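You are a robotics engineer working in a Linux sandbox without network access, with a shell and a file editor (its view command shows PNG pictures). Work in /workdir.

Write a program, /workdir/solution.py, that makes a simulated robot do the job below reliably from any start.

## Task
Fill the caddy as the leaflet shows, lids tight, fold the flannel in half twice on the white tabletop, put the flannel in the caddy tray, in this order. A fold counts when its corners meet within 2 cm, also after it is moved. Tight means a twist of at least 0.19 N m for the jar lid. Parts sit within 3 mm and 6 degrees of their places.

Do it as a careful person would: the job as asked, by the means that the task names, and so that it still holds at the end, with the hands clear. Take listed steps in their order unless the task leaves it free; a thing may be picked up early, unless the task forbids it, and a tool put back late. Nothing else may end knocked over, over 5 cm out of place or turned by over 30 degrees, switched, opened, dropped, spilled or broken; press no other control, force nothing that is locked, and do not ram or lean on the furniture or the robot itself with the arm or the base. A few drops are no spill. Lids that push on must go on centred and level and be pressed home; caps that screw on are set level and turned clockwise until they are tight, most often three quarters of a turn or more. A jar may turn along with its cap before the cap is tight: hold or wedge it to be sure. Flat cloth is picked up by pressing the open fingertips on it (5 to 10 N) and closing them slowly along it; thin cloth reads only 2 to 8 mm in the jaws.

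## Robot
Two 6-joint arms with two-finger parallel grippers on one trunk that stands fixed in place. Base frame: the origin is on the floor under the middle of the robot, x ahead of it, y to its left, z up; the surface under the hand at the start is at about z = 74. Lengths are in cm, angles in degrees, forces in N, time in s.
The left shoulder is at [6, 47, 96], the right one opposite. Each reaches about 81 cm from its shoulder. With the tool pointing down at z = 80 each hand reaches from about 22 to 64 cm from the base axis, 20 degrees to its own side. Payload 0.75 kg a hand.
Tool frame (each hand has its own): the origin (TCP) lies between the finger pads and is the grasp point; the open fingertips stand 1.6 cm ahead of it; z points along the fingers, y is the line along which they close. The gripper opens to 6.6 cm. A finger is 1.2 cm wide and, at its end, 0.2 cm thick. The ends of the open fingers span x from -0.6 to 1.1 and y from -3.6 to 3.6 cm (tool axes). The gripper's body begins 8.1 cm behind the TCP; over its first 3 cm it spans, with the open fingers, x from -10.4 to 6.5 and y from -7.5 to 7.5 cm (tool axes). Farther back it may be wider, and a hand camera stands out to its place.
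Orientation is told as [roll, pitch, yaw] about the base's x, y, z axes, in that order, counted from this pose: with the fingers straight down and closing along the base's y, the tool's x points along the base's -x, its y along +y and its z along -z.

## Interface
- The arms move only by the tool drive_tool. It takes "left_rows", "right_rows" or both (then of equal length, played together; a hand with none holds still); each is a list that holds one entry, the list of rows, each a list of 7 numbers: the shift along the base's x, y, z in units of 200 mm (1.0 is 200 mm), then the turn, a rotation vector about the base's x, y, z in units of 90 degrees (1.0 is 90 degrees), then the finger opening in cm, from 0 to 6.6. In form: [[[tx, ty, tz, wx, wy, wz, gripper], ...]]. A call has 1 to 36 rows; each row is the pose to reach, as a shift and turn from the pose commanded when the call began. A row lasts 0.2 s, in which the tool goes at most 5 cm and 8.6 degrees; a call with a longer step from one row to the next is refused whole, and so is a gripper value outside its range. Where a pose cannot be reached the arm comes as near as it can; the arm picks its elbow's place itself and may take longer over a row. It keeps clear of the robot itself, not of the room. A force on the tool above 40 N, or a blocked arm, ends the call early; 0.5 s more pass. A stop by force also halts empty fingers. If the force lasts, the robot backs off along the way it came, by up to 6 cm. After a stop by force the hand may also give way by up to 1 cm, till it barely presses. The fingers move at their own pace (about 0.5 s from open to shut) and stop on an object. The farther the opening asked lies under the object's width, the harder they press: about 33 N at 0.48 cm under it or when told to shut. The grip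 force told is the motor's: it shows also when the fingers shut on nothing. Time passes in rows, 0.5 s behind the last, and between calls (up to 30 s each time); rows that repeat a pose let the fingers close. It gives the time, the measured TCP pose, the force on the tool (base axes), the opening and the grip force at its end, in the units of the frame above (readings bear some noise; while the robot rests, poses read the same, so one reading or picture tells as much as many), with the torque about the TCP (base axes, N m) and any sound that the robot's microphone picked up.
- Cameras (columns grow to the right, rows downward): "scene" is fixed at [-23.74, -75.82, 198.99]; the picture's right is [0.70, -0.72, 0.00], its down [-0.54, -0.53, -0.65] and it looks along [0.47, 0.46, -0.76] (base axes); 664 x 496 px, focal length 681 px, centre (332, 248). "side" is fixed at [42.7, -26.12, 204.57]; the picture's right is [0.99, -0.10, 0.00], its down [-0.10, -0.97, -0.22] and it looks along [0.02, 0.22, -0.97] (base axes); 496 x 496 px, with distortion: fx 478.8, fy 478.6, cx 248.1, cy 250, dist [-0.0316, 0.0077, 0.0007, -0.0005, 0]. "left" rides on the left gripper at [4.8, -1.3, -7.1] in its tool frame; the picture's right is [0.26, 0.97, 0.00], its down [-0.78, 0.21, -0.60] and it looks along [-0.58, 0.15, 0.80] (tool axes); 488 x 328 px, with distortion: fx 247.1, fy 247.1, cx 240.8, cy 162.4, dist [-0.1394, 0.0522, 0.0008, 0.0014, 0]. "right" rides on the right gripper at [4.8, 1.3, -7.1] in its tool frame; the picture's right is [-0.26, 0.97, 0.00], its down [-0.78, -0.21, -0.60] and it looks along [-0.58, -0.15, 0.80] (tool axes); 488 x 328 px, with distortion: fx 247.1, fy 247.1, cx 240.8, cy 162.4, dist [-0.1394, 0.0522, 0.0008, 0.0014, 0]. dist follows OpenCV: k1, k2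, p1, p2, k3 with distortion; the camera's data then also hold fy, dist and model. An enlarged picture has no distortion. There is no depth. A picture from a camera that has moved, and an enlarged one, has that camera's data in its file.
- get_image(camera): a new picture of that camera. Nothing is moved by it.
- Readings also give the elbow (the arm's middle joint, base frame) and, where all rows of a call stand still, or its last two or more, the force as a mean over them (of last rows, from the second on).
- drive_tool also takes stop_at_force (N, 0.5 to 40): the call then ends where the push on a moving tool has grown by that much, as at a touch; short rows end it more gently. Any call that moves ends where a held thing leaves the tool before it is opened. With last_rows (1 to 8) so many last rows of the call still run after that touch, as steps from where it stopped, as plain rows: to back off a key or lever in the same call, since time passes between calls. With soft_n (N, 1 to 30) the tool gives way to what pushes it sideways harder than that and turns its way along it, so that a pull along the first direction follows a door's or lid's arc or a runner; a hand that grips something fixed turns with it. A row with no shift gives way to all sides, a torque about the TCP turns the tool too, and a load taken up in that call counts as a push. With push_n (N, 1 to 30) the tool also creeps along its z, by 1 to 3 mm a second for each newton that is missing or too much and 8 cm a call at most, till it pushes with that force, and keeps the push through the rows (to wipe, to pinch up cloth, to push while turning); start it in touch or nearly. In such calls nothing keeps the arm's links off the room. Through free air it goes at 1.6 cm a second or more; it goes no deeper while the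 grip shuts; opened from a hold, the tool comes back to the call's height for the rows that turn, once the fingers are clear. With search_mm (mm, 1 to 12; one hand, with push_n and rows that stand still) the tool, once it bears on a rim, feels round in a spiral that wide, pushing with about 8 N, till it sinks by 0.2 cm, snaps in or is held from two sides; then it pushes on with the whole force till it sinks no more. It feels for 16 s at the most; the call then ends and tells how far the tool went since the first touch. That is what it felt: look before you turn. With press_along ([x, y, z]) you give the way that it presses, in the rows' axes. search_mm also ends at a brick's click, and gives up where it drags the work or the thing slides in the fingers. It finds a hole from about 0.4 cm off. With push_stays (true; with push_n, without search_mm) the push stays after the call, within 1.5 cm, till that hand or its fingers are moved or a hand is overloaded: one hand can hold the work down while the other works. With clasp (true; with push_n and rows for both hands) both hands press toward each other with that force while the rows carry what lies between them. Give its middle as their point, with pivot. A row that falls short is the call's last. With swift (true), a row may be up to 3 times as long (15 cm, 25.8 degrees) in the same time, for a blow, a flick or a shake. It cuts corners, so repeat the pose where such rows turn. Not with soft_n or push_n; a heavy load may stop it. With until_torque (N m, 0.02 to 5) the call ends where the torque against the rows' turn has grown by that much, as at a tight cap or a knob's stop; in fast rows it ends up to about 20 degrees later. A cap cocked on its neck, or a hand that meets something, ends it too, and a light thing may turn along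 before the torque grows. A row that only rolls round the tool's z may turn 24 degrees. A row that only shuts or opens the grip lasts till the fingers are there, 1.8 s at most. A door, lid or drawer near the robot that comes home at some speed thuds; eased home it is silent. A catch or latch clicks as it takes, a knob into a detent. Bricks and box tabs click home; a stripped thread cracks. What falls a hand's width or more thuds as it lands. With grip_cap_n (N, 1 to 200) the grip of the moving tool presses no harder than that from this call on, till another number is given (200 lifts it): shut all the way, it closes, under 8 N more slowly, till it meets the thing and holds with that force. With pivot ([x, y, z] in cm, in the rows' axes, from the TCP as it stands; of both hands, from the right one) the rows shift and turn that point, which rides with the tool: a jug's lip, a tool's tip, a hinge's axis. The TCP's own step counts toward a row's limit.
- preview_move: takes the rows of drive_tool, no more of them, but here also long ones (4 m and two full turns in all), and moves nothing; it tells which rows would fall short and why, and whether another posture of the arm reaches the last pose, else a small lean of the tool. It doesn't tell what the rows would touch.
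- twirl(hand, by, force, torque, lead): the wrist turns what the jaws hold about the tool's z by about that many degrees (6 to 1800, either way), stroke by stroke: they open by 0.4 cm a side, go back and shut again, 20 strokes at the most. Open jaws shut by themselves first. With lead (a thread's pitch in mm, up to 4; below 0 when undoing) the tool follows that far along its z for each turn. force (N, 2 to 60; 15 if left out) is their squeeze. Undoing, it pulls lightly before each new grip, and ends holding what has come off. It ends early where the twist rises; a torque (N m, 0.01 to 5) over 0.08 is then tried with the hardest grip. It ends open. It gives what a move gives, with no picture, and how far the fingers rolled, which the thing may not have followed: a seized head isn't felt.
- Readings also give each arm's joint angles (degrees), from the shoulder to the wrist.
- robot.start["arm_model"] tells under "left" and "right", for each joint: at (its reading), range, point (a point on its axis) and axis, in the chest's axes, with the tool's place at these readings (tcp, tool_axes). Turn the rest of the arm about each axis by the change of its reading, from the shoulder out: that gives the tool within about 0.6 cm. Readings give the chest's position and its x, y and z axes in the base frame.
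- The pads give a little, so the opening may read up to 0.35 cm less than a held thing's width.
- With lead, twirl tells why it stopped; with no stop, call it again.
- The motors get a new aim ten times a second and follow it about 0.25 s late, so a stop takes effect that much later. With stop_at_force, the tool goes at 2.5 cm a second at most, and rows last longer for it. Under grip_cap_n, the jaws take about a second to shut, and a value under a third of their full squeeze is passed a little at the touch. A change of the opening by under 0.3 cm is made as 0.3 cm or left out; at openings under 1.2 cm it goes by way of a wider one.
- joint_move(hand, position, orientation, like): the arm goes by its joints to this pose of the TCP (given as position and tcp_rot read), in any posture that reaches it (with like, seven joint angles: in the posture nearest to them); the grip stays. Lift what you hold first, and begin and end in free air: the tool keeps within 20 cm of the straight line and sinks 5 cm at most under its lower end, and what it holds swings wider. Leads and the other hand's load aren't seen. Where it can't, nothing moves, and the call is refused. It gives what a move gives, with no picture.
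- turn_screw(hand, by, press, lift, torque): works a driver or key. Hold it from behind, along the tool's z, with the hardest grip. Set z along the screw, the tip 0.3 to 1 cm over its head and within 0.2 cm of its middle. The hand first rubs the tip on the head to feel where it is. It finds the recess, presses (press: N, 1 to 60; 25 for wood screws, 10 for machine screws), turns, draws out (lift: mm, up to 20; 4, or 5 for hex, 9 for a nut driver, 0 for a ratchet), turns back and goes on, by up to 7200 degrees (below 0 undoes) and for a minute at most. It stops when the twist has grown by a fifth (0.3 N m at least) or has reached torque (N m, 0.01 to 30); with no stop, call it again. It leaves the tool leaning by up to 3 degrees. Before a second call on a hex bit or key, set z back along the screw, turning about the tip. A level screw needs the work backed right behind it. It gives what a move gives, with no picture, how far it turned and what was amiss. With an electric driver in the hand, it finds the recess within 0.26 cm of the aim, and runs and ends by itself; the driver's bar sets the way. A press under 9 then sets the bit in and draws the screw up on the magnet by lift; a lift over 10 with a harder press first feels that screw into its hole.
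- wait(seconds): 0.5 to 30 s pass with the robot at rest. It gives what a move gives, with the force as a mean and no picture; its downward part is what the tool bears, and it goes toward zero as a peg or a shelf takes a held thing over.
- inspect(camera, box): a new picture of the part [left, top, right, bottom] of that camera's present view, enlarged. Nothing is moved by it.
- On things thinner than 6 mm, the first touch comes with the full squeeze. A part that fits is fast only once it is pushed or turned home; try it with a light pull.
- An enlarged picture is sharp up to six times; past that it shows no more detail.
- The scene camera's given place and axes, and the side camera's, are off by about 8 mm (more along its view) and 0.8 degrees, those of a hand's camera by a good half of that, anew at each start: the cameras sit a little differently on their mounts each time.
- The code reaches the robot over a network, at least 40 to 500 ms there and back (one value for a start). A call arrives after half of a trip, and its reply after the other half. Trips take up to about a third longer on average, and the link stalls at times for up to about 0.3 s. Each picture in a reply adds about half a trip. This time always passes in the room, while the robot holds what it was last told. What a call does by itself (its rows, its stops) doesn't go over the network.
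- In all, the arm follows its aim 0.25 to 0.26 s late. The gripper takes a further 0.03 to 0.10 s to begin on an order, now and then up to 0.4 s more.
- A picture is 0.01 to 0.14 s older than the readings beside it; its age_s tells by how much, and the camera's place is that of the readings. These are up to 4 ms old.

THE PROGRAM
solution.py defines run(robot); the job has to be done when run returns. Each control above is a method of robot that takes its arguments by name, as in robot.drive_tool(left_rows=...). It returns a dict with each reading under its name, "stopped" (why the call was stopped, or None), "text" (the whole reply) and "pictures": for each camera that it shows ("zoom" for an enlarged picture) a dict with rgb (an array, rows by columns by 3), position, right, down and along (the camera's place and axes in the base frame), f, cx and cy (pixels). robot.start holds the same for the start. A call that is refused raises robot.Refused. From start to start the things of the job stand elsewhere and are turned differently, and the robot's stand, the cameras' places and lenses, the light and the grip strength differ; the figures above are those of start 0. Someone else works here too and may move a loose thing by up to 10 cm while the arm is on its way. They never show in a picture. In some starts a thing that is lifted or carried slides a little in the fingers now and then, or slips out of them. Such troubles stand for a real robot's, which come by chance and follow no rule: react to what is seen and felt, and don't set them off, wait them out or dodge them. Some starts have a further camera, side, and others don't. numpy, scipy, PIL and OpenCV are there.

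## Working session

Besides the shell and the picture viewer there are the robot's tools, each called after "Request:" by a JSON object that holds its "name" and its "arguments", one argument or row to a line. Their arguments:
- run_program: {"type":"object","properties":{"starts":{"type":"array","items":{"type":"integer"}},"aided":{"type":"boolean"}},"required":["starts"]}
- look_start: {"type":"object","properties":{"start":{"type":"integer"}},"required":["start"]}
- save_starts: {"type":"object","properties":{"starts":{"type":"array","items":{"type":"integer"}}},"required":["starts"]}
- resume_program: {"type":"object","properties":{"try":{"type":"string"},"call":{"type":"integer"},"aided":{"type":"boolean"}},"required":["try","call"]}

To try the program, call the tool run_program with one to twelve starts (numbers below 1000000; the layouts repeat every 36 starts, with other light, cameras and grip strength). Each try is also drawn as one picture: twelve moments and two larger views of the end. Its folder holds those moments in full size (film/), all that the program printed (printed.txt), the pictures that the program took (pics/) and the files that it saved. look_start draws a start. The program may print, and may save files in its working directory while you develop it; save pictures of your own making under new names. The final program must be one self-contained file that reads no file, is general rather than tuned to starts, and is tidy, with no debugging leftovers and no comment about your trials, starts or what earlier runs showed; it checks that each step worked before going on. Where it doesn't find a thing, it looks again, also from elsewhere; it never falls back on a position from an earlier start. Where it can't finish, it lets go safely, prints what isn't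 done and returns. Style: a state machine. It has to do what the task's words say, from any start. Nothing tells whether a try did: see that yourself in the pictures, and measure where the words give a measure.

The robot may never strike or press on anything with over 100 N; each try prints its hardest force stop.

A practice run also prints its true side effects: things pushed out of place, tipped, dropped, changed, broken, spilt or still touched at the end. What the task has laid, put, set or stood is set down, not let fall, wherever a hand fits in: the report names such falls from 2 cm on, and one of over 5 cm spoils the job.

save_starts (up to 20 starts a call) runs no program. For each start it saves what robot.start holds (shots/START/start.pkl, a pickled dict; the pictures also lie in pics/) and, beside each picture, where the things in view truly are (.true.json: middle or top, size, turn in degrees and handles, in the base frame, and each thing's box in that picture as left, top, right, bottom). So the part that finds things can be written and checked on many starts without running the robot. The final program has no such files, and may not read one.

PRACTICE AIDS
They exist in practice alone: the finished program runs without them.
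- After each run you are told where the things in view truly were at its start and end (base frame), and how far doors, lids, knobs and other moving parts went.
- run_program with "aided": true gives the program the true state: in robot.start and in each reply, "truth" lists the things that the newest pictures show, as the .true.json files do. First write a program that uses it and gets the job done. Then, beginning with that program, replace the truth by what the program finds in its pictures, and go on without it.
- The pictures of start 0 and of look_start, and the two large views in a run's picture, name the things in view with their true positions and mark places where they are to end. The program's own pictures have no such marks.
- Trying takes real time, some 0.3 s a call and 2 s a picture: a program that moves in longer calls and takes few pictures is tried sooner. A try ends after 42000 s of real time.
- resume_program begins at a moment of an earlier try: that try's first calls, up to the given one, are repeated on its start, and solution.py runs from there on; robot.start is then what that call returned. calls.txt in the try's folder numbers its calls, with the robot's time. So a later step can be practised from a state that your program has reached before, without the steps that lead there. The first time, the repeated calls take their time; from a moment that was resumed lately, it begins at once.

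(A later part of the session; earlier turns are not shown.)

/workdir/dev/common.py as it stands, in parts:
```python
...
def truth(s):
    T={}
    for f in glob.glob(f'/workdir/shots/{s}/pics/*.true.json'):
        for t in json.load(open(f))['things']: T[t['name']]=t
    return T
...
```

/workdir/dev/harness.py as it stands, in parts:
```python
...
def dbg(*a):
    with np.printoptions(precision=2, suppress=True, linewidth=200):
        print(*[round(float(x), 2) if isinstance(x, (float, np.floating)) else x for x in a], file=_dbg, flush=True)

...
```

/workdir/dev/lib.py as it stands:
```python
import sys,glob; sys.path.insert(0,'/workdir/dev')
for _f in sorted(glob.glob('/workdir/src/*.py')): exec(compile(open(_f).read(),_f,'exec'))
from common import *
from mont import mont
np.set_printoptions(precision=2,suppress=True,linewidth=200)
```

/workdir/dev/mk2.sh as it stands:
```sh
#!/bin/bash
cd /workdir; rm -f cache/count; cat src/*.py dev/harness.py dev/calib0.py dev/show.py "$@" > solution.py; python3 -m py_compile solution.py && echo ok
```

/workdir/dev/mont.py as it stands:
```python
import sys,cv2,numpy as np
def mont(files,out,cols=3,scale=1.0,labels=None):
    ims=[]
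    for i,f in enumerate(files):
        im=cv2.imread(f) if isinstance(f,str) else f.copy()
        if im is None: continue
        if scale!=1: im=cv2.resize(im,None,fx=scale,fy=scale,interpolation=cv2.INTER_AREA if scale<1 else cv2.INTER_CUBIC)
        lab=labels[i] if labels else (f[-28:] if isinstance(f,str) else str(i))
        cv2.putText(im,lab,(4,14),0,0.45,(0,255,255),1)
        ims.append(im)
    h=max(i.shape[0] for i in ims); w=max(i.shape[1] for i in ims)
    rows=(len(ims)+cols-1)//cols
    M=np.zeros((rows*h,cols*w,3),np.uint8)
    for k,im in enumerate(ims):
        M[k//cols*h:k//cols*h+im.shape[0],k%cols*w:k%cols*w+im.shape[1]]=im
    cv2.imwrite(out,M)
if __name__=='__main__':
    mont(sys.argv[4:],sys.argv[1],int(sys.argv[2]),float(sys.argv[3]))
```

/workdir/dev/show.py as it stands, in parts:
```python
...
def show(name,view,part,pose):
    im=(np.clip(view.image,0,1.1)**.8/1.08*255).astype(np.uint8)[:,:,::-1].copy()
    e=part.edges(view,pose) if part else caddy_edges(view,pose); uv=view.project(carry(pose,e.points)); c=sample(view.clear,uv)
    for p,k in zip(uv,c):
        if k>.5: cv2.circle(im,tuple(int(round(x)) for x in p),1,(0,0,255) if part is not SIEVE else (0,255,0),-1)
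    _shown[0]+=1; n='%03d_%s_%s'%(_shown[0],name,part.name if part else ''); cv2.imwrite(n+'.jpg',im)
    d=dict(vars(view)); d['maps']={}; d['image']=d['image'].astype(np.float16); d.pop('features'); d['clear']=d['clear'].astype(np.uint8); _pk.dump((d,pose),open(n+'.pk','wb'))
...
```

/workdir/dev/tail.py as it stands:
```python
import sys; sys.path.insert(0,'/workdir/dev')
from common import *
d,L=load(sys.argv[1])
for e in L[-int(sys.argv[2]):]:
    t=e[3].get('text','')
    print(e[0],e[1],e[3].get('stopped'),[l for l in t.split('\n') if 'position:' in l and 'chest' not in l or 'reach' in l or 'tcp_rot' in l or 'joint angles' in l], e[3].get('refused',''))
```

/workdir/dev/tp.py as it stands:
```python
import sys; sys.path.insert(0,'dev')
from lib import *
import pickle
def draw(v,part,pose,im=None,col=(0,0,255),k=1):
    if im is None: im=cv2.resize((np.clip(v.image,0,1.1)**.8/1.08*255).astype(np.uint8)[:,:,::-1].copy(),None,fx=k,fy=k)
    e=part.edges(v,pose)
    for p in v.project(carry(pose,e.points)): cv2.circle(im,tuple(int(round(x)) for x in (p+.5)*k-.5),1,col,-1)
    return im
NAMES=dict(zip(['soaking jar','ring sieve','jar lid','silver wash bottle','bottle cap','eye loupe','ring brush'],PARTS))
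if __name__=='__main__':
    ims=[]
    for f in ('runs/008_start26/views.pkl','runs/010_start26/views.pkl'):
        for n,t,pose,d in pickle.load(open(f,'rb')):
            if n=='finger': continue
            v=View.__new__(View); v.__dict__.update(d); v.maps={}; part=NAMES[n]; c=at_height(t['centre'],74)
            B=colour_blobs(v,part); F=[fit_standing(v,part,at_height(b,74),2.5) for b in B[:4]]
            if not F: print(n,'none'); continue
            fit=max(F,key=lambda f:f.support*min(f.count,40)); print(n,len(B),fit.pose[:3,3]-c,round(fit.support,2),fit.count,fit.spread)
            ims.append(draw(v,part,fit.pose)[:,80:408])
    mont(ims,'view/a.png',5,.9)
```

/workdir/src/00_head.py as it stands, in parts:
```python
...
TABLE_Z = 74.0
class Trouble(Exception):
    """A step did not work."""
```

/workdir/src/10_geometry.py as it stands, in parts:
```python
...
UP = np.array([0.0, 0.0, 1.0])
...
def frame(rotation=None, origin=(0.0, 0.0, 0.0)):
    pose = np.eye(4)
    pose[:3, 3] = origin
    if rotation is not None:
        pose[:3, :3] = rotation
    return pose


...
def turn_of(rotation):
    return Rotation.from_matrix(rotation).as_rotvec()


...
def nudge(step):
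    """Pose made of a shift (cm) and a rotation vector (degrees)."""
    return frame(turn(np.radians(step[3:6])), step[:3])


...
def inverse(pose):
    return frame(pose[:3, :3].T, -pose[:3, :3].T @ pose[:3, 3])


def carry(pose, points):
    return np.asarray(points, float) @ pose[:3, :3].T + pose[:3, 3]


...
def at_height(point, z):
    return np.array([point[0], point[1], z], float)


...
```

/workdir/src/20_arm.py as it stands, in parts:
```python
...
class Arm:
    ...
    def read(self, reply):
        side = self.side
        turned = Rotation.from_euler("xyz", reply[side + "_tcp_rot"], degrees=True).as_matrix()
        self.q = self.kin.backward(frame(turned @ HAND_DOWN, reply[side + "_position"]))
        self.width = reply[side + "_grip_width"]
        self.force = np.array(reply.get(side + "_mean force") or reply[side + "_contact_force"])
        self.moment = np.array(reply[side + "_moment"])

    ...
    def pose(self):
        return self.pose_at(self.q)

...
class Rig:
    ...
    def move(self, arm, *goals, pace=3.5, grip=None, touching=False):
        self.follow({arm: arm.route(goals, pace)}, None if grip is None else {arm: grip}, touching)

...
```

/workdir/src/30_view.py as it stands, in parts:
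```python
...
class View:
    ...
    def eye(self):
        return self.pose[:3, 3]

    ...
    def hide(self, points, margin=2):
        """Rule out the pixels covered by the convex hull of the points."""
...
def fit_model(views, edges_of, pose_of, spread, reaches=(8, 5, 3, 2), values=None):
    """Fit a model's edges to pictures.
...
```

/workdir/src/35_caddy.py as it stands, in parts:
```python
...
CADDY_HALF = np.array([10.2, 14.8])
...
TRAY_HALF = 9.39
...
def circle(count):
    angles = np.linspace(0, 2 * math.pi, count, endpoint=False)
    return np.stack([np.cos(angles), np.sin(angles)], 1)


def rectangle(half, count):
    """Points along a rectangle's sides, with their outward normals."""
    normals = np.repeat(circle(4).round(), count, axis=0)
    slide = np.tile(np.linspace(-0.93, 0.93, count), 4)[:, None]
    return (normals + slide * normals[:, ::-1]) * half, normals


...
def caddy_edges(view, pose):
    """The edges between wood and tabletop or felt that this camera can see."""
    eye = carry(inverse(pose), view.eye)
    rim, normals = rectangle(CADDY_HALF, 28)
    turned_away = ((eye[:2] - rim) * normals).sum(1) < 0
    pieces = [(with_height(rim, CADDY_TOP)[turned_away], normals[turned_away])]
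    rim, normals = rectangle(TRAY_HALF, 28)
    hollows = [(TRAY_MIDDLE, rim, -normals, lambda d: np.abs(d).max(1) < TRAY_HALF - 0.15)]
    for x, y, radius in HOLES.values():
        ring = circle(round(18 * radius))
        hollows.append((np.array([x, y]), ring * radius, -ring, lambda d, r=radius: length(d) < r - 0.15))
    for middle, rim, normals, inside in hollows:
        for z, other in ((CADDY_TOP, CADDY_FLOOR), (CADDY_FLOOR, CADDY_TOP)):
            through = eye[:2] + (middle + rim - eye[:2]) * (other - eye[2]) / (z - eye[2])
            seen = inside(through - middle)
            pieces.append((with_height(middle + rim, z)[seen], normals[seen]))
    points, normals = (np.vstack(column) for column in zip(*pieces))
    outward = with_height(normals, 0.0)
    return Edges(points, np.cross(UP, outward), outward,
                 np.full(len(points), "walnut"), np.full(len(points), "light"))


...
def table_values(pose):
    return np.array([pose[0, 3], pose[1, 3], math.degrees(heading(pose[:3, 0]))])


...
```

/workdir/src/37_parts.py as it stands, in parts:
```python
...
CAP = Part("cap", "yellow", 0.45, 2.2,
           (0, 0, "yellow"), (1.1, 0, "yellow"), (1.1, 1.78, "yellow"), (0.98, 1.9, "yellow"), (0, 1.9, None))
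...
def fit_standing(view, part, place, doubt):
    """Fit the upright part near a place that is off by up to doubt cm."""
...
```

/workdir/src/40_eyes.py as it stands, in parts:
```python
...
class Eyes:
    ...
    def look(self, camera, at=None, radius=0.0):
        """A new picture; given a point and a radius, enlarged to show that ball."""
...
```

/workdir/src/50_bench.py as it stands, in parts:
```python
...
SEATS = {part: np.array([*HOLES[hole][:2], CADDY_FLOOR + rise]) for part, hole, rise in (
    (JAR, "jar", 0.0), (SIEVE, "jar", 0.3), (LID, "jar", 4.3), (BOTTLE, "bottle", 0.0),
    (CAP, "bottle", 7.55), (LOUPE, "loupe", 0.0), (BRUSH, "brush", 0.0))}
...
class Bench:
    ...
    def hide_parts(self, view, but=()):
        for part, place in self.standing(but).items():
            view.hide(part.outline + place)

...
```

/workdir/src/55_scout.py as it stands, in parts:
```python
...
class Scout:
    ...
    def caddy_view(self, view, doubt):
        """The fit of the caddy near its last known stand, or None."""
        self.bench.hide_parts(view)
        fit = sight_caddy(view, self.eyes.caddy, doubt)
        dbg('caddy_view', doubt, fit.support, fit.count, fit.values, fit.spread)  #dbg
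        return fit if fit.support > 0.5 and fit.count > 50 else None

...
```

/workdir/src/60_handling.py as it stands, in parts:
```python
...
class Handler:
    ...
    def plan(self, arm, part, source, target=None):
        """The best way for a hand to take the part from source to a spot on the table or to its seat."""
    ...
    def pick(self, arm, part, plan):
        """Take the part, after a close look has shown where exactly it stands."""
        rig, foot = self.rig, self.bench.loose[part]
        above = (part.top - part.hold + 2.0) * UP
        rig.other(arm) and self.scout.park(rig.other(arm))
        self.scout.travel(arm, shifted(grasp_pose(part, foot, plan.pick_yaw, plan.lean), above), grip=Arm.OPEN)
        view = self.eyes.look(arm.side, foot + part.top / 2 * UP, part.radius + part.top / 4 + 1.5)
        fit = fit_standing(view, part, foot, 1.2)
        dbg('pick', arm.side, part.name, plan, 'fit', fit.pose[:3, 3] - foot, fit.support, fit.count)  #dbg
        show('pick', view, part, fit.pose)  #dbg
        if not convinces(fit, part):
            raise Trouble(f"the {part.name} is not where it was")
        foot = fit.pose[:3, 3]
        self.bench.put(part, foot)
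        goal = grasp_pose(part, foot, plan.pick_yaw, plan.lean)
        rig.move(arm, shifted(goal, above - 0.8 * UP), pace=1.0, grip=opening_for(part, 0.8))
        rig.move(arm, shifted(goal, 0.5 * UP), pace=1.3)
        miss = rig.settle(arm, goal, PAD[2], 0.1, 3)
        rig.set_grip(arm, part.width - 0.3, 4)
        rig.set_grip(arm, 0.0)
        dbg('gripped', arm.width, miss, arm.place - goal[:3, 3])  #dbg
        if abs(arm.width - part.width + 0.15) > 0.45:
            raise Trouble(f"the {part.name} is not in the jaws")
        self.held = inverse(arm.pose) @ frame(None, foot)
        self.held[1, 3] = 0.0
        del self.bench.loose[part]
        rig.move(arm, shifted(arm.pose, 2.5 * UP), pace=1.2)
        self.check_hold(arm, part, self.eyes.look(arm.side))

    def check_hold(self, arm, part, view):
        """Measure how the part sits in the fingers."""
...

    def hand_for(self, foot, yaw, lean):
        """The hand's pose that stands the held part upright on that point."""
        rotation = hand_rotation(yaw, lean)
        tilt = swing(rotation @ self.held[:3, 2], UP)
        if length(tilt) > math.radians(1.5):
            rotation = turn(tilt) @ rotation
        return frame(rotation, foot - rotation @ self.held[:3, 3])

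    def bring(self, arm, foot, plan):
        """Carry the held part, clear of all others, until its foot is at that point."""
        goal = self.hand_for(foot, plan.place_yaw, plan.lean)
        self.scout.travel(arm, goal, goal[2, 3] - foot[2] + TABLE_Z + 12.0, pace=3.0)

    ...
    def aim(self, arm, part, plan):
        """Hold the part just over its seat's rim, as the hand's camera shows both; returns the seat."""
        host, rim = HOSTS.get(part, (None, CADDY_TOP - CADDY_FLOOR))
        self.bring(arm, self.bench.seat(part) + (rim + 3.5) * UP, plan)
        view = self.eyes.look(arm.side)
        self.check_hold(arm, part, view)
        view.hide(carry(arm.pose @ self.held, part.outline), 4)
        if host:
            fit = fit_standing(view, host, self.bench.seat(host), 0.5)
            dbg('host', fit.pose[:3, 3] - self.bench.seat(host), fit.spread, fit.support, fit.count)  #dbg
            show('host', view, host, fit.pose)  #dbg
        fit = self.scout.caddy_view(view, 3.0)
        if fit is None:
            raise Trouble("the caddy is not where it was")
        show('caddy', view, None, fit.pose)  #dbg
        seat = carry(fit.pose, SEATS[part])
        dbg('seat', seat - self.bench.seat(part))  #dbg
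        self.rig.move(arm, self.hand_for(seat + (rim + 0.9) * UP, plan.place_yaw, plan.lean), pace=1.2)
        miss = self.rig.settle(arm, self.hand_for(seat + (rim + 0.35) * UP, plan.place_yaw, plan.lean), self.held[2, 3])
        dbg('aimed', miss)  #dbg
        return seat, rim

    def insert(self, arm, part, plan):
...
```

```bash
cd /workdir && for d in runs/046*; do grep -v survey $d/debug.txt | cut -c1-220; done; python3 dev/mont.py view/m.png 4 .75 runs/046_start33/0*.jpg runs/046_start2/0*.jpg; python3 dev/tail.py 046_start2 3 | cut -c1-400
```

```text
spot [26.4 -0.  74. ]
pick left jar Plan(score=np.float64(1.8), lean=np.float64(0.0), pick_yaw=np.float64(-0.8308575362103634), place_yaw=np.float64(-1.1616496833238132)) fit [-0.06 -0.01  0.14] 0.82 154
gripped 5.08 0.07 [-0.15  0.07 -0.16]
hold jar 5.08 [ 0.05 -0.11 -0.08  0.08 -0.19] [0.02 0.01 0.02 0.36 0.29] 0.66 94
hold jar 5.08 [ 0.1  -0.03 -0.07 -0.39 -1.86] [0.02 0.02 0.03 0.42 0.3 ] 0.53 73
set_down 0.46 [-4.2  9.7 14. ]
pick right jar Plan(score=np.float64(1.8), lean=np.float64(0.0), pick_yaw=np.float64(1.1727326858664016), place_yaw=np.float64(0.29466741821947695)) fit [0.   0.02 0.33] 0.47 89
CRASH Traceback (most recent call last):
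  File "solution.py", line 1336, in run
    try: main(robot)
         ~~~~^^^^^^^
  File "solution.py", line 1383, in main
    scout.locate(A,part); plan=H.plan(A,part,bench.loose[part]); H.pick(A,part,plan)
                                                                 ~~~~~~^^^^^^^^^^^^^
  File "solution.py", line 1213, in pick
    raise Trouble(f"the {part.name} is not where it was")
<run_path>.Trouble: the jar is not where it was

spot [26.4 -0.  74. ]
pick left jar Plan(score=np.float64(1.4858407346410207), lean=np.float64(0.0), pick_yaw=np.float64(-2.717083808023214), place_yaw=np.float64(-1.1610347819985307)) fit [-0.13  0.19  0.23] 0.68 123
gripped 4.96 0.09 [-0.02  0.03  0.03]
hold jar 4.96 [ 0.02 -0.12 -0.16 -0.04  0.11] [0.01 0.01 0.02 0.3  0.21] 0.66 93
hold jar 4.96 [ 0.03 -0.01 -0.02  0.05 -0.42] [0.01 0.01 0.02 0.38 0.3 ] 0.57 80
set_down 0.26 [-3.8  8.8 13.1]
pick right jar Plan(score=np.float64(1.8), lean=np.float64(0.0), pick_yaw=np.float64(1.1603330982931017), place_yaw=np.float64(0.1385999196093113)) fit [ 0.06 -0.05 -0.33] 0.76 141
gripped 5.08 0.06 [0.03 0.09 0.2 ]
hold jar 5.08 [ 0.04 -0.01 -0.07  0.14  0.15] [0.01 0.01 0.02 0.31 0.26] 0.72 109
hold jar 5.08 [ 0.08 -0.   -0.26  0.26 -0.19] [0.03 0.02 0.03 0.38 0.39] 0.43 63
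caddy_view 3.0 0.76 16 [ 0.03  0.08  0.02 -0.13 -0.69  0.35] [0.23 0.22 0.5  2.97 1.55 1.54]
CRASH Traceback (most recent call last):
  File "solution.py", line 1336, in run
    try: main(robot)
         ~~~~^^^^^^^
  File "solution.py", line 1397, in main
    seat=H.insert(A,part,plan)
  File "solution.py", line 1296, in insert
    seat, rim = self.aim(arm, part, plan)
                ~~~~~~~~^^^^^^^^^^^^^^^^^
  File "solution.py", line 1286, in aim
    raise Trouble("the caddy is not where it was")
<run_path>.Trouble: the caddy is not where it was

34 get_image None [] 
35 drive_tool None ['left_position: [30.55, 42.12, 102.33]', 'left_tcp_rot: [3.3, -1.5, -16.2]', 'left_joint angles: [13.8, -21.2, 0.0, 118.6, -3.2, 81.0, -1.9]', 'right_position: [26.22, -0.37, 83.11]', 'right_tcp_rot: [-0.2, 2.2, 65.0]', 'right_joint angles: [66.6, 40.6, 0.0, 72.7, -0.1, 69.0, 1.6]'] 
36 inspect None [] 
```

View /workdir/view/m.png

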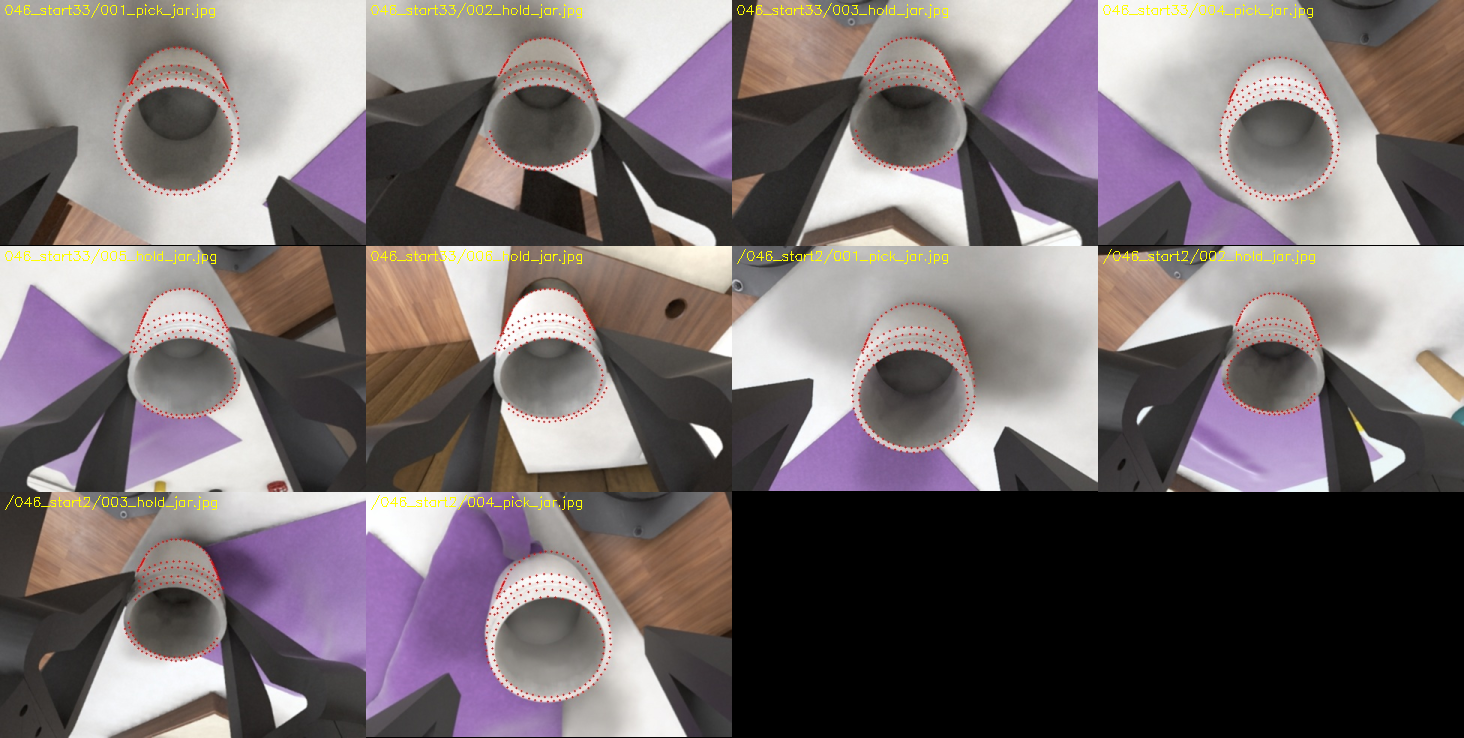

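```bash
cd /workdir && cat > dev/t10.py <<'EOF'
import sys; sys.path.insert(0,'dev')
from tp import *
for s in list(range(40))+[1000,1001,1002,1003,1004,1005,500000,500001,500002,500003,900010,900011]:
    T=truth(s); Q=np.array(T['flannel']['own_corners'])[:,:2].astype(np.float32)
    o=[(n.split()[-1],round(-cv2.pointPolygonTest(Q,tuple(map(float,T[n]['centre'][:2])),True)-p.radii[1],1),T[n]['foot_top_z'][0],T[n]['tilt']) for n,p in NAMES.items() if n in T]
    o=[x for x in o if x[1]<.8]
    if o: print(s,s%36,o,[c[2] for c in T['flannel']['own_corners']])
EOF
python3 dev/t10.py; python3 dev/mont.py view/m.png 2 1.0 runs/046_start2/001*.jpg runs/046_start2/002*.jpg; python3 - <<'EOF'
import sys; sys.path.insert(0,'/workdir/dev')
import cv2,glob,numpy as np
a=cv2.imread('/workdir/view/m.png'); f=sorted(glob.glob('/workdir/runs/046_start2/film/*'))
ims=[cv2.imread(x) for x in f]; print(len(f),ims[0].shape)
b=np.hstack([cv2.resize(i[130:330,130:374],(325,266)) for i in ims[7:10]]); b=cv2.resize(b,(a.shape[1],266))
cv2.imwrite('/workdir/view/m.png',np.vstack([a,b]))
EOF
```

```text
2 2 [('jar', np.float64(-0.2), 74.0, 0)] [74.4, 74.2, 74.1, 74.1]
28 28 [('cap', np.float64(0.4), 74.0, 0)] [74.1, 74.3, 74.1, 74.1]
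38 2 [('jar', np.float64(-0.2), 74.0, 0)] [74.4, 74.2, 74.1, 74.1]
1000 28 [('cap', np.float64(0.4), 74.0, 0)] [74.1, 74.3, 74.1, 74.1]
12 (400, 640, 3)
```

View /workdir/view/m.png

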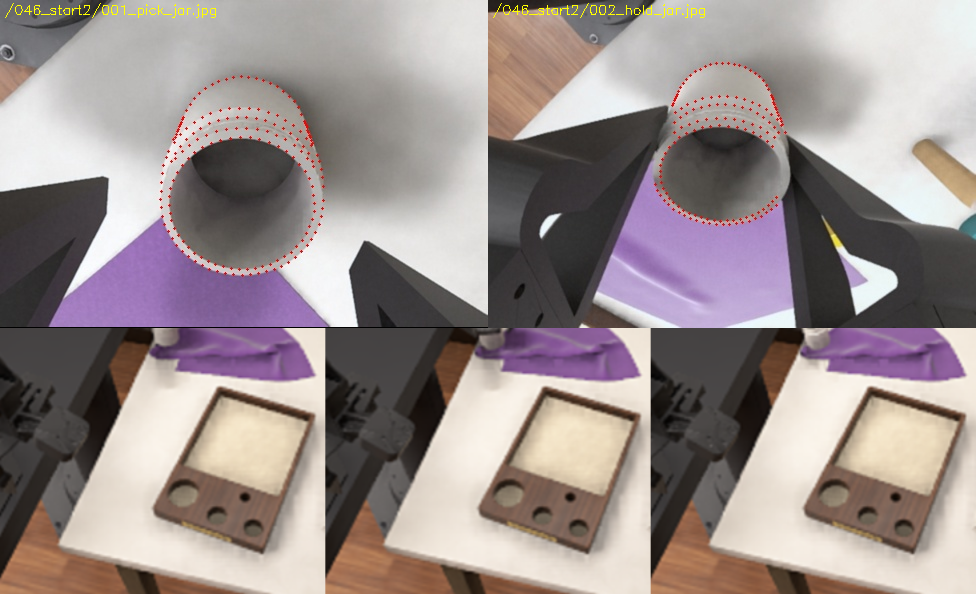

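```bash
cd /workdir
python3 - <<'EOF'
p='/workdir/src/35_caddy.py'; s=open(p).read()
s=s.replace('''    rim, normals = rectangle(CADDY_HALF, 28)
''','''    dense = 2 if eye[2] < 26 else 1
    rim, normals = rectangle(CADDY_HALF, 28 * dense)
''').replace("rectangle(TRAY_HALF, 28)","rectangle(TRAY_HALF, 28 * dense)").replace("circle(round(18 * radius))","circle(round(18 * radius * dense))")
open(p,'w').write(s)
p='/workdir/src/55_scout.py'; s=open(p).read()
s=s.replace("fit.support > 0.5 and fit.count > 50 else None","fit.support > 0.5 and fit.count > 35 else None")
open(p,'w').write(s)
p='/workdir/src/60_handling.py'; s=open(p).read()
a=s.index("        self.bring(arm, self.bench.seat(part) + (rim + 3.5)"); b=s.index("        self.rig.move(arm, self.hand_for(seat + (rim + 0.9)")
s=s[:a]+'''        self.bring(arm, at_height(self.bench.seat(part), TABLE_Z + 12.5 + 2.5 * (part is CAP)), plan)
        fit = self.scout.caddy_view(self.look_past(arm, part), 4.0)
        if fit is None:
            raise Trouble("the caddy is not where it was")
        caddy = fit.pose
        dbg('high', carry(caddy, SEATS[part]) - self.bench.seat(part), np.degrees(turn_of(caddy[:3, :3] @ self.eyes.caddy[:3, :3].T)))  #dbg
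        self.eyes.stands[-1] = table_values(caddy)
        seat = carry(caddy, SEATS[part])
        self.rig.move(arm, self.hand_for(seat + (rim + 2.2) * UP, plan.place_yaw, plan.lean), pace=2.0)
        view = self.look_past(arm, part)
        if host:
            fit = fit_standing(view, host, carry(caddy, SEATS[host]), 0.3)
            dbg('host', fit.pose[:3, 3] - carry(caddy, SEATS[host]), fit.spread, fit.support, fit.count)  #dbg
            show('host', view, host, fit.pose)  #dbg
        self.bench.hide_parts(view)
        about = frame(None, seat)
        fit = fit_model([view], caddy_edges, lambda v: about @ nudge(v) @ inverse(about) @ caddy,
                        [0.15, 0.15, 0.08, 0.3, 0.3, 0.3], (6, 4, 3, 2))
        dbg('low', fit.values, fit.spread, fit.support, fit.count)  #dbg
        show('caddy', view, None, fit.pose)  #dbg
        seat = carry(fit.pose, SEATS[part])
'''+s[b:]
s=s.replace('''    def hand_for(self''','''    def look_past(self, arm, part):
        """A picture in which the held part is measured and then ruled out."""
        view = self.eyes.look(arm.side)
        self.check_hold(arm, part, view)
        view.hide(carry(arm.pose @ self.held, part.outline), 3)
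        return view

    def hand_for(self''')
s=s.replace("dbg('pick', arm.side, part.name, plan,","dbg('pick', arm.side, part.name, np.array(plan),")
open(p,'w').write(s)
EOF
dev/mk2.sh dev/exp32.py
```

```text
ok
```

Request:
{"name": "run_program", "arguments": {
  "starts": [33,15],
  "aided": true
}}

```text
start 33: the program ran to its end; ended at 162 s after 110 calls; force stops 0; side effects: none; picture: runs/047_start33/film.png
truly, at the start (base frame, cm): caddy middle [46.9, -31.0, 75.5], turned 70.0 degrees; soaking jar middle [32.6, 28.0, 76.8], turned -9.0 degrees; ring sieve middle [32.9, 40.0, 76.3], turned 20.0 degrees; silver wash bottle middle [48.6, 54.4, 78.5], turned 135.0 degrees; eye loupe middle [44.2, 34.2, 76.2], turned -122.0 degrees; ring brush middle [26.3, 32.2, 78.5], turned -59.0 degrees; jar lid middle [54.0, 41.6, 74.7], turned 42.0 degrees; bottle cap middle [50.0, 23.3, 75.0], turned -127.0 degrees; flannel middle [47.0, 6.3, 74.2], its own corners [[30.8, 19.1, 74.1], [33.7, -9.3, 74.3], [63.2, -6.6, 74.1], [60.5, 21.9, 74.1]], 97% lying open; white tabletop top [56.2, 7.5, 74.0], turned -90.0 degrees; caddy tray top [42.6, -29.5, 74.8], turned 70.0 degrees
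truly, at the end (base frame, cm): caddy middle [46.9, -31.0, 75.5], turned 70.0 degrees; soaking jar middle [54.0, -40.5, 77.6], turned 81.0 degrees; ring sieve middle [53.9, -40.4, 77.5], turned -31.0 degrees; silver wash bottle middle [48.6, 54.4, 78.5], turned 135.0 degrees; eye loupe middle [44.2, 34.2, 76.2], turned -122.0 degrees; ring brush middle [26.3, 32.2, 78.5], turned -59.0 degrees; jar lid middle [54.0, 41.6, 74.7], turned 42.0 degrees; bottle cap middle [50.0, 23.3, 75.0], turned -127.0 degrees; flannel middle [47.0, 6.3, 74.2], its own corners [[30.8, 19.1, 74.1], [33.7, -9.3, 74.3], [63.2, -6.6, 74.1], [60.5, 21.9, 74.1]], 97% lying open; white tabletop top [56.2, 7.5, 74.0], turned -90.0 degrees; caddy tray top [42.6, -29.5, 74.8], turned 70.0 degrees; supply carton middle [80.5, 47.0, 79.0], turned -87.0 degrees; leaflet middle [77.1, -4.9, 87.3], turned -91.0 degrees

start 15: the program ran to its end; ended at 355 s after 248 calls; force stops 0; side effects: none; picture: runs/047_start15/film.png
truly, at the start (base frame, cm): caddy middle [40.8, -27.4, 75.5], turned 94.0 degrees; soaking jar middle [53.3, 26.9, 76.8], turned -82.0 degrees; ring sieve middle [28.7, 30.4, 76.3], turned -65.0 degrees; silver wash bottle middle [30.9, -2.3, 78.5], turned 114.0 degrees; eye loupe middle [49.2, 48.7, 76.2], turned 84.0 degrees; ring brush middle [50.5, 43.9, 78.5], turned -67.0 degrees; jar lid middle [35.7, 48.7, 74.7], turned 28.0 degrees; bottle cap middle [43.0, 26.5, 75.0], turned 8.0 degrees; flannel middle [48.2, 4.5, 74.2], its own corners [[31.9, 17.2, 74.1], [34.9, -11.2, 74.3], [64.5, -8.3, 74.1], [61.6, 20.2, 74.1]], 96% lying open; white tabletop top [56.2, 7.5, 74.0], turned -90.0 degrees; caddy tray top [36.3, -27.7, 74.8],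 turned 94.0 degrees
truly, at the end (base frame, cm): caddy middle [40.9, -27.4, 75.5], turned 94.0 degrees; soaking jar middle [51.3, -33.1, 77.6], turned 120.0 degrees; ring sieve middle [51.5, -33.1, 77.5], turned 145.0 degrees; silver wash bottle middle [52.7, -25.8, 79.3], turned 94.0 degrees; eye loupe middle [49.2, 48.7, 76.2], turned 84.0 degrees; ring brush middle [50.5, 43.9, 78.5], turned -67.0 degrees; jar lid middle [51.3, -33.1, 80.1], turned 112.0 degrees; bottle cap middle [26.9, -0.4, 75.0], turned 31.0 degrees; flannel middle [48.2, 4.5, 74.2], its own corners [[31.9, 17.2, 74.1], [34.9, -11.2, 74.3], [64.5, -8.3, 74.1], [61.6, 20.2, 74.1]], 96% lying open; white tabletop top [56.2, 7.5, 74.0], turned -90.0 degrees; caddy tray top [36.3, -27.7, 74.8], turned 94.0 degrees
```

```bash
cd /workdir && grep -v survey runs/047_start15/debug.txt | cut -c1-170 | grep -v '^  '; tail -4 runs/047_start33/debug.txt | cut -c1-200;  python3 dev/mont.py view/m.png 6 .5 $(ls runs/047_start15/0*.jpg | tail -36)
```

```text
spot [25.2  3.6 74. ]
pick left jar [ 1.76  0.   -0.4  -1.42] fit [-0.11 -0.01  0.12] 0.64 119
gripped 4.93 0.05 [-0.16  0.04  0.13]
hold jar 4.93 [ 0.29 -0.09 -0.49  0.14 -0.65] [0.02 0.02 0.03 0.44 0.28] 0.48 66
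hold jar 4.93 [ 0.07 -0.    0.16 -0.07 -2.21] [0.02 0.02 0.03 0.4  0.26] 0.55 79
set_down 0.33 [-2.3  4.9 10.8]
pick right jar [1.51 0.   1.46 0.31] fit [-0.03  0.07 -0.05] 0.65 122
gripped 5.08 0.02 [-0.05  0.08  0.01]
hold jar 5.08 [-0.02  0.01 -0.15 -0.14 -0.01] [0.01 0.01 0.02 0.27 0.23] 0.62 90
hold jar 5.08 [ 0.1   0.01 -0.22  0.06 -0.77] [0.02 0.02 0.03 0.36 0.36] 0.41 57
caddy_view 4.0 0.89 148 [ 0.03  0.07 -0.03 -0.82  0.77 -0.56] [0.05 0.03 0.13 0.55 0.51 0.21]
high [-0.14 -0.07  0.2 ] [-0.7  -0.88 -0.56]
hold jar 5.08 [-0.    0.01 -0.01  0.09  0.06] [0.02 0.01 0.02 0.32 0.26] 0.53 73
low [-0.   -0.   -0.03  0.03 -0.   -0.02] [0.06 0.03 0.05 0.22 0.29 0.25] 0.68 50
aimed 0.15
enter 0.04 [-0.01  0.    1.25] [1.7 0.7 3.4]
down 0.03 [ 0.09 -0.01  0.03] [-1.9 -1.1  9.9]
TRUE soaking jar [ -6.42 -10.08   3.6 ] {'yaw': 153.0, 'tilt': 0, 'foot_top_z': [74.8, 80.4]}
spot [25.2  3.6 74. ]
pick left sieve [ 1.76  0.   -0.64 -1.42] fit [-0.08 -0.03  0.02] 0.73 46
gripped 1.25 0.06 [-0.02 -0.05  0.05]
hold sieve 1.25 [ 0.09 -0.03 -0.15  0.1   0.73] [0.09 0.04 0.11 0.59 1.  ] 0.8 36
hold sieve 1.25 [ 0.02 -0.01 -0.05  0.08 -0.06] [0.09 0.04 0.13 0.59 1.1 ] 0.76 34
set_down 0.07 [-0.6  3.2 11.3]
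pick right sieve [1.76 0.   1.47 0.31] fit [ 0.03 -0.01  0.05] 0.83 53
gripped 1.23 0.16 [0.09 0.12 0.32]
hold sieve 1.23 [ 0.    0.03  0.02 -0.23  0.61] [0.08 0.04 0.08 0.58 0.96] 0.85 41
hold sieve 1.23 [ 0.01  0.01 -0.02 -0.02  0.34] [0.08 0.04 0.08 0.58 0.96] 0.92 44
caddy_view 4.0 0.92 146 [-0.12 -0.    0.02  0.65 -0.27  1.01] [0.07 0.05 0.14 0.77 0.7  0.44]
high [ 0.24  0.06 -0.1 ] [0.24 0.4  1.01]
hold sieve 1.23 [ 0.04  0.   -0.07  0.07 -0.36] [0.08 0.04 0.09 0.58 0.97] 0.92 44
host [-0.1  -0.06  0.04] [0.02 0.02 0.11] 0.73 81
low [-0.02 -0.01  0.02  0.09 -0.01 -0.01] [0.04 0.02 0.05 0.2  0.27 0.2 ] 0.96 148
aimed 0.1
enter -0.01 [-0.   -0.11  4.49] [1.3 0.6 4.3]
down -0.24 [-0.15 -0.04 -0.24] [-6.6 -2.9  6.6]
TRUE ring sieve [ -6.43 -10.18   3.5 ] {'yaw': -176.0, 'tilt': 0, 'foot_top_z': [75.2, 79.9]}
spot [26.4  7.2 74. ]
pick left lid [ 1.33  0.21  0.85 -2.14] fit [-0.11 -0.11  0.22] 0.73 59
gripped 5.53 0.05 [-0.1  -0.04 -0.06]
hold lid 5.53 [-0.   -0.08 -0.04  0.2  -0.2 ] [0.02 0.02 0.06 0.61 1.36] 0.75 41
hold lid 5.53 [ 0.01 -0.01 -0.02  0.13  0.25] [0.03 0.03 0.08 0.62 1.25] 0.74 40
set_down 0.13 [-3.1  6.6 12.4]
pick right lid [1.01 0.   0.95 0.31] fit [0.   0.01 0.02] 0.69 50
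gripped 5.49 0.15 [-0.04 -0.09 -0.01]
hold lid 5.49 [ 0.02 -0.01 -0.09  0.    0.28] [0.03 0.02 0.05 0.6  1.37] 0.77 44
hold lid 5.49 [ 0.02  0.    0.   -0.01 -0.13] [0.03 0.02 0.05 0.6  1.4 ] 0.68 39
caddy_view 4.0 0.94 118 [-0.    0.01 -0.02  0.26 -0.39  0.05] [0.06 0.05 0.11 0.63 0.52 0.4 ]
high [ 0.02 -0.03 -0.11] [0.37 0.29 0.05]
hold lid 5.49 [-0.02 -0.    0.01 -0.01  0.17] [0.02 0.02 0.05 0.59 1.37] 0.81 46
host [-0.15 -0.05  0.03] [0.03 0.02 0.11] 0.62 50
low [-0.   -0.01  0.03  0.08 -0.04 -0.01] [0.06 0.03 0.05 0.21 0.29 0.24] 0.79 58
aimed 0.04
lid 4 [0.27 0.15 1.13] [-1.7 -0.2 13.9] [-0.09  0.14 -0.07] 2.08
lid 12 [ 0.11 -0.01  0.86] [-4.5 -0.7 15.6] [ 0.01 -0.31  0.02] 1.62
turn None 16.33 0.1 [-0.01  0.27 -0.03] [ 3.2  1.2 12.5] [-0.11 -0.06  0.48] 167.0 148.0
turn None 31.65 -0.08 [ 0.27 -0.32  0.01] [-3.9 -1.3 11.5] [-0.11 -0.02  0.47] 152.0 147.0
turn None 46.46 0.1 [0.05 0.27 0.02] [ 2.6  0.8 14.3] [-0.11 -0.02  0.45] 138.0 147.0
turn None 61.67 -0.17 [0.14 0.16 0.05] [ 3.6  1.8 11.7] [-0.2  -0.05  0.43] 122.0 146.0
turn None 76.71 -0.15 [ 0.16 -0.07  0.07] [-2.7 -1.2 10.5] [-0.17 -0.02  0.42] 107.0 145.0
turn None 91.5 0.06 [0.09 0.   0.03] [-1.2  0.3  9.7] [-0.19 -0.    0.41] 93.0 144.0
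turn None 106.32 0.2 [0.01 0.07 0.04] [ 3.1  1.4 11.7] [-0.27  0.02  0.41] 78.0 143.0
turn None 121.44 0.12 [ 0.06 -0.03  0.02] [-3.6 -0.4  9.9] [-0.16  0.03  0.41] 63.0 142.0
turn None 136.22 0.35 [-0.04 -0.26  0.09] [-5.2 -1.7 10.9] [-0.16  0.    0.4 ] 48.0 142.0
turn None 151.53 0.17 [-0.01  0.04  0.03] [-1.9 -0.4 11. ] [-0.25  0.07  0.37] 33.0 142.0
turn None 166.22 0.34 [-0.04 -0.1  -0.01] [-3.2 -0.4  9.6] [-0.17 -0.    0.4 ] 18.0 141.0
turn None -135.83 0.91 [ 0.11 -0.2   0.09] [-7.7 -2.4  7.5] [-0.27  0.12 -0.07] 4.0 141.0
turn None -121.24 1.14 [ 0.13 -0.26  0.08] [-8.4 -1.3  8. ] [-0.23  0.05 -0.08] -11.0 140.0
turn None -106.16 1.06 [0.19 0.17 0.03] [0.  0.6 9. ] [-0.21  0.09 -0.08] -26.0 140.0
turn None -90.77 0.86 [ 0.12  0.11 -0.01] [-0.3 -0.3  8.3] [-0.14  0.16 -0.07] -41.0 139.0
turn None -76.05 0.94 [ 0.01 -0.08  0.12] [-2.  -0.6  8.4] [-0.13  0.08 -0.08] -56.0 139.0
turn None -61.54 1.44 [-0.15  0.1   0.1 ] [ 5.2  1.6 11. ] [-0.04  0.08 -0.11] -71.0 136.0
turn None -46.25 1.34 [-0.04 -0.13  0.1 ] [1.  0.2 8.1] [-0.01  0.11 -0.13] -86.0 136.0
turn None -31.33 1.22 [-0.17  0.13  0.1 ] [5.5 0.8 9.5] [-0.08  0.02 -0.19] -100.0 135.0
turn None -15.88 0.78 [0.14 0.06 0.05] [1.9 1.5 6.7] [-0.1   0.03 -0.2 ] -115.0 134.0
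turn None -0.81 0.71 [ 0.26 -0.06 -0.03] [1.8 1.3 6.5] [-0.08  0.04 -0.21] -130.0 134.0
turn None 14.32 0.58 [ 0.34 -0.13  0.02] [0.8 0.5 6.7] [-0.1   0.04 -0.23] -145.0 133.0
turn None 29.66 0.23 [ 0.35  0.02 -0.01] [0.4 1.2 7.8] [-0.12  0.05 -0.23] -160.0 132.0
turn None 44.66 0.23 [ 0.3   0.08 -0.02] [0.6 1.4 8. ] [-0.16  0.03 -0.22] -175.0 131.0
turn None 59.89 0.01 [ 0.36 -0.4   0.01] [-6.4 -0.2  3.7] [-0.16  0.05 -0.2 ] 170.0 128.0
turn None 74.44 0.46 [ 0.06 -0.03  0.1 ] [-2.6  0.3  4.4] [-0.14  0.04 -0.2 ] 155.0 128.0
turn None 89.27 0.58 [ 0.21 -0.47  0.1 ] [-5.9 -0.4  3.3] [-0.17  0.03 -0.21] 140.0 127.0
turn None 104.46 0.44 [-0.05 -0.03  0.1 ] [0.2 0.8 4.8] [-0.06 -0.02 -0.21] 125.0 126.0
turn None 119.17 0.72 [ 0.02 -0.1   0.06] [-0.1  0.6  4.6] [-0.05 -0.11 -0.2 ] 110.0 119.0
TRUE jar lid [-6.41 -9.98  6.1 ] {'yaw': 112.0, 'tilt': 0, 'foot_top_z': [79.4, 80.9]}
pick right bottle [1.76 0.   1.07 0.7 ] fit [-0.04  0.03  0.01] 0.45 45
gripped 2.96 0.1 [0.01 0.17 0.04]
hold bottle 2.96 [-0.04  0.02 -0.05  0.26  0.08] [0.04 0.03 0.05 0.51 0.44] 0.58 43
hold bottle 2.96 [-0.02 -0.    0.04 -0.01  0.13] [0.06 0.02 0.1  0.31 0.48] 0.47 35
caddy_view 4.0 0.68 101 [ 0.05  0.03 -0.02 -0.16 -0.07 -0.47] [0.07 0.04 0.19 0.93 0.9  0.32]
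high [-0.02 -0.05  0.02] [ 0.08 -0.15 -0.47]
hold bottle 2.96 [-0.01 -0.01  0.02  0.06  0.17] [0.06 0.02 0.1  0.25 0.48] 0.54 41
low [ 0.01  0.01 -0.01 -0.02 -0.02 -0.09] [0.02 0.04 0.05 0.25 0.26 0.18] 0.77 87
aimed 0.04
enter -0.04 [-0.09 -0.07  1.17] [1.7 1.8 3.9]
down -0.18 [-0.04 -0.07 -0.18] [-1.9 -0.9  8. ]
TRUE silver wash bottle [  0.77 -11.88   5.3 ] {'yaw': 94.0, 'tilt': 0, 'foot_top_z': [74.8, 83.8]}
spot [26.4 -0.  74. ]
pick left cap [ 1.53  0.   -0.51 -0.11] fit [-0.08  0.    0.07] 0.51 24
gripped 2.12 0.03 [-0.01  0.02 -0.04]
hold cap 2.12 [ 0.07 -0.05 -0.1   0.01  0.35] [0.09 0.05 0.12 0.7  1.95] 0.64 14
hold cap 2.12 [ 0.04 -0.01 -0.06  0.    0.14] [0.08 0.04 0.11 0.7  1.95] 0.73 16
set_down 0.08 [-1.8  2.8 10. ]
pick right cap [1.57 0.   0.11 0.44] fit [ 0.72 -0.13  0.  ] 0.21 10
CRASH Traceback (most recent call last):
<run_path>.Trouble: the cap is not where it was

  File "solution.py", line 1214, in pick
    raise Trouble(f"the {part.name} is not where it was")
<run_path>.Trouble: the lid is not where it was
```

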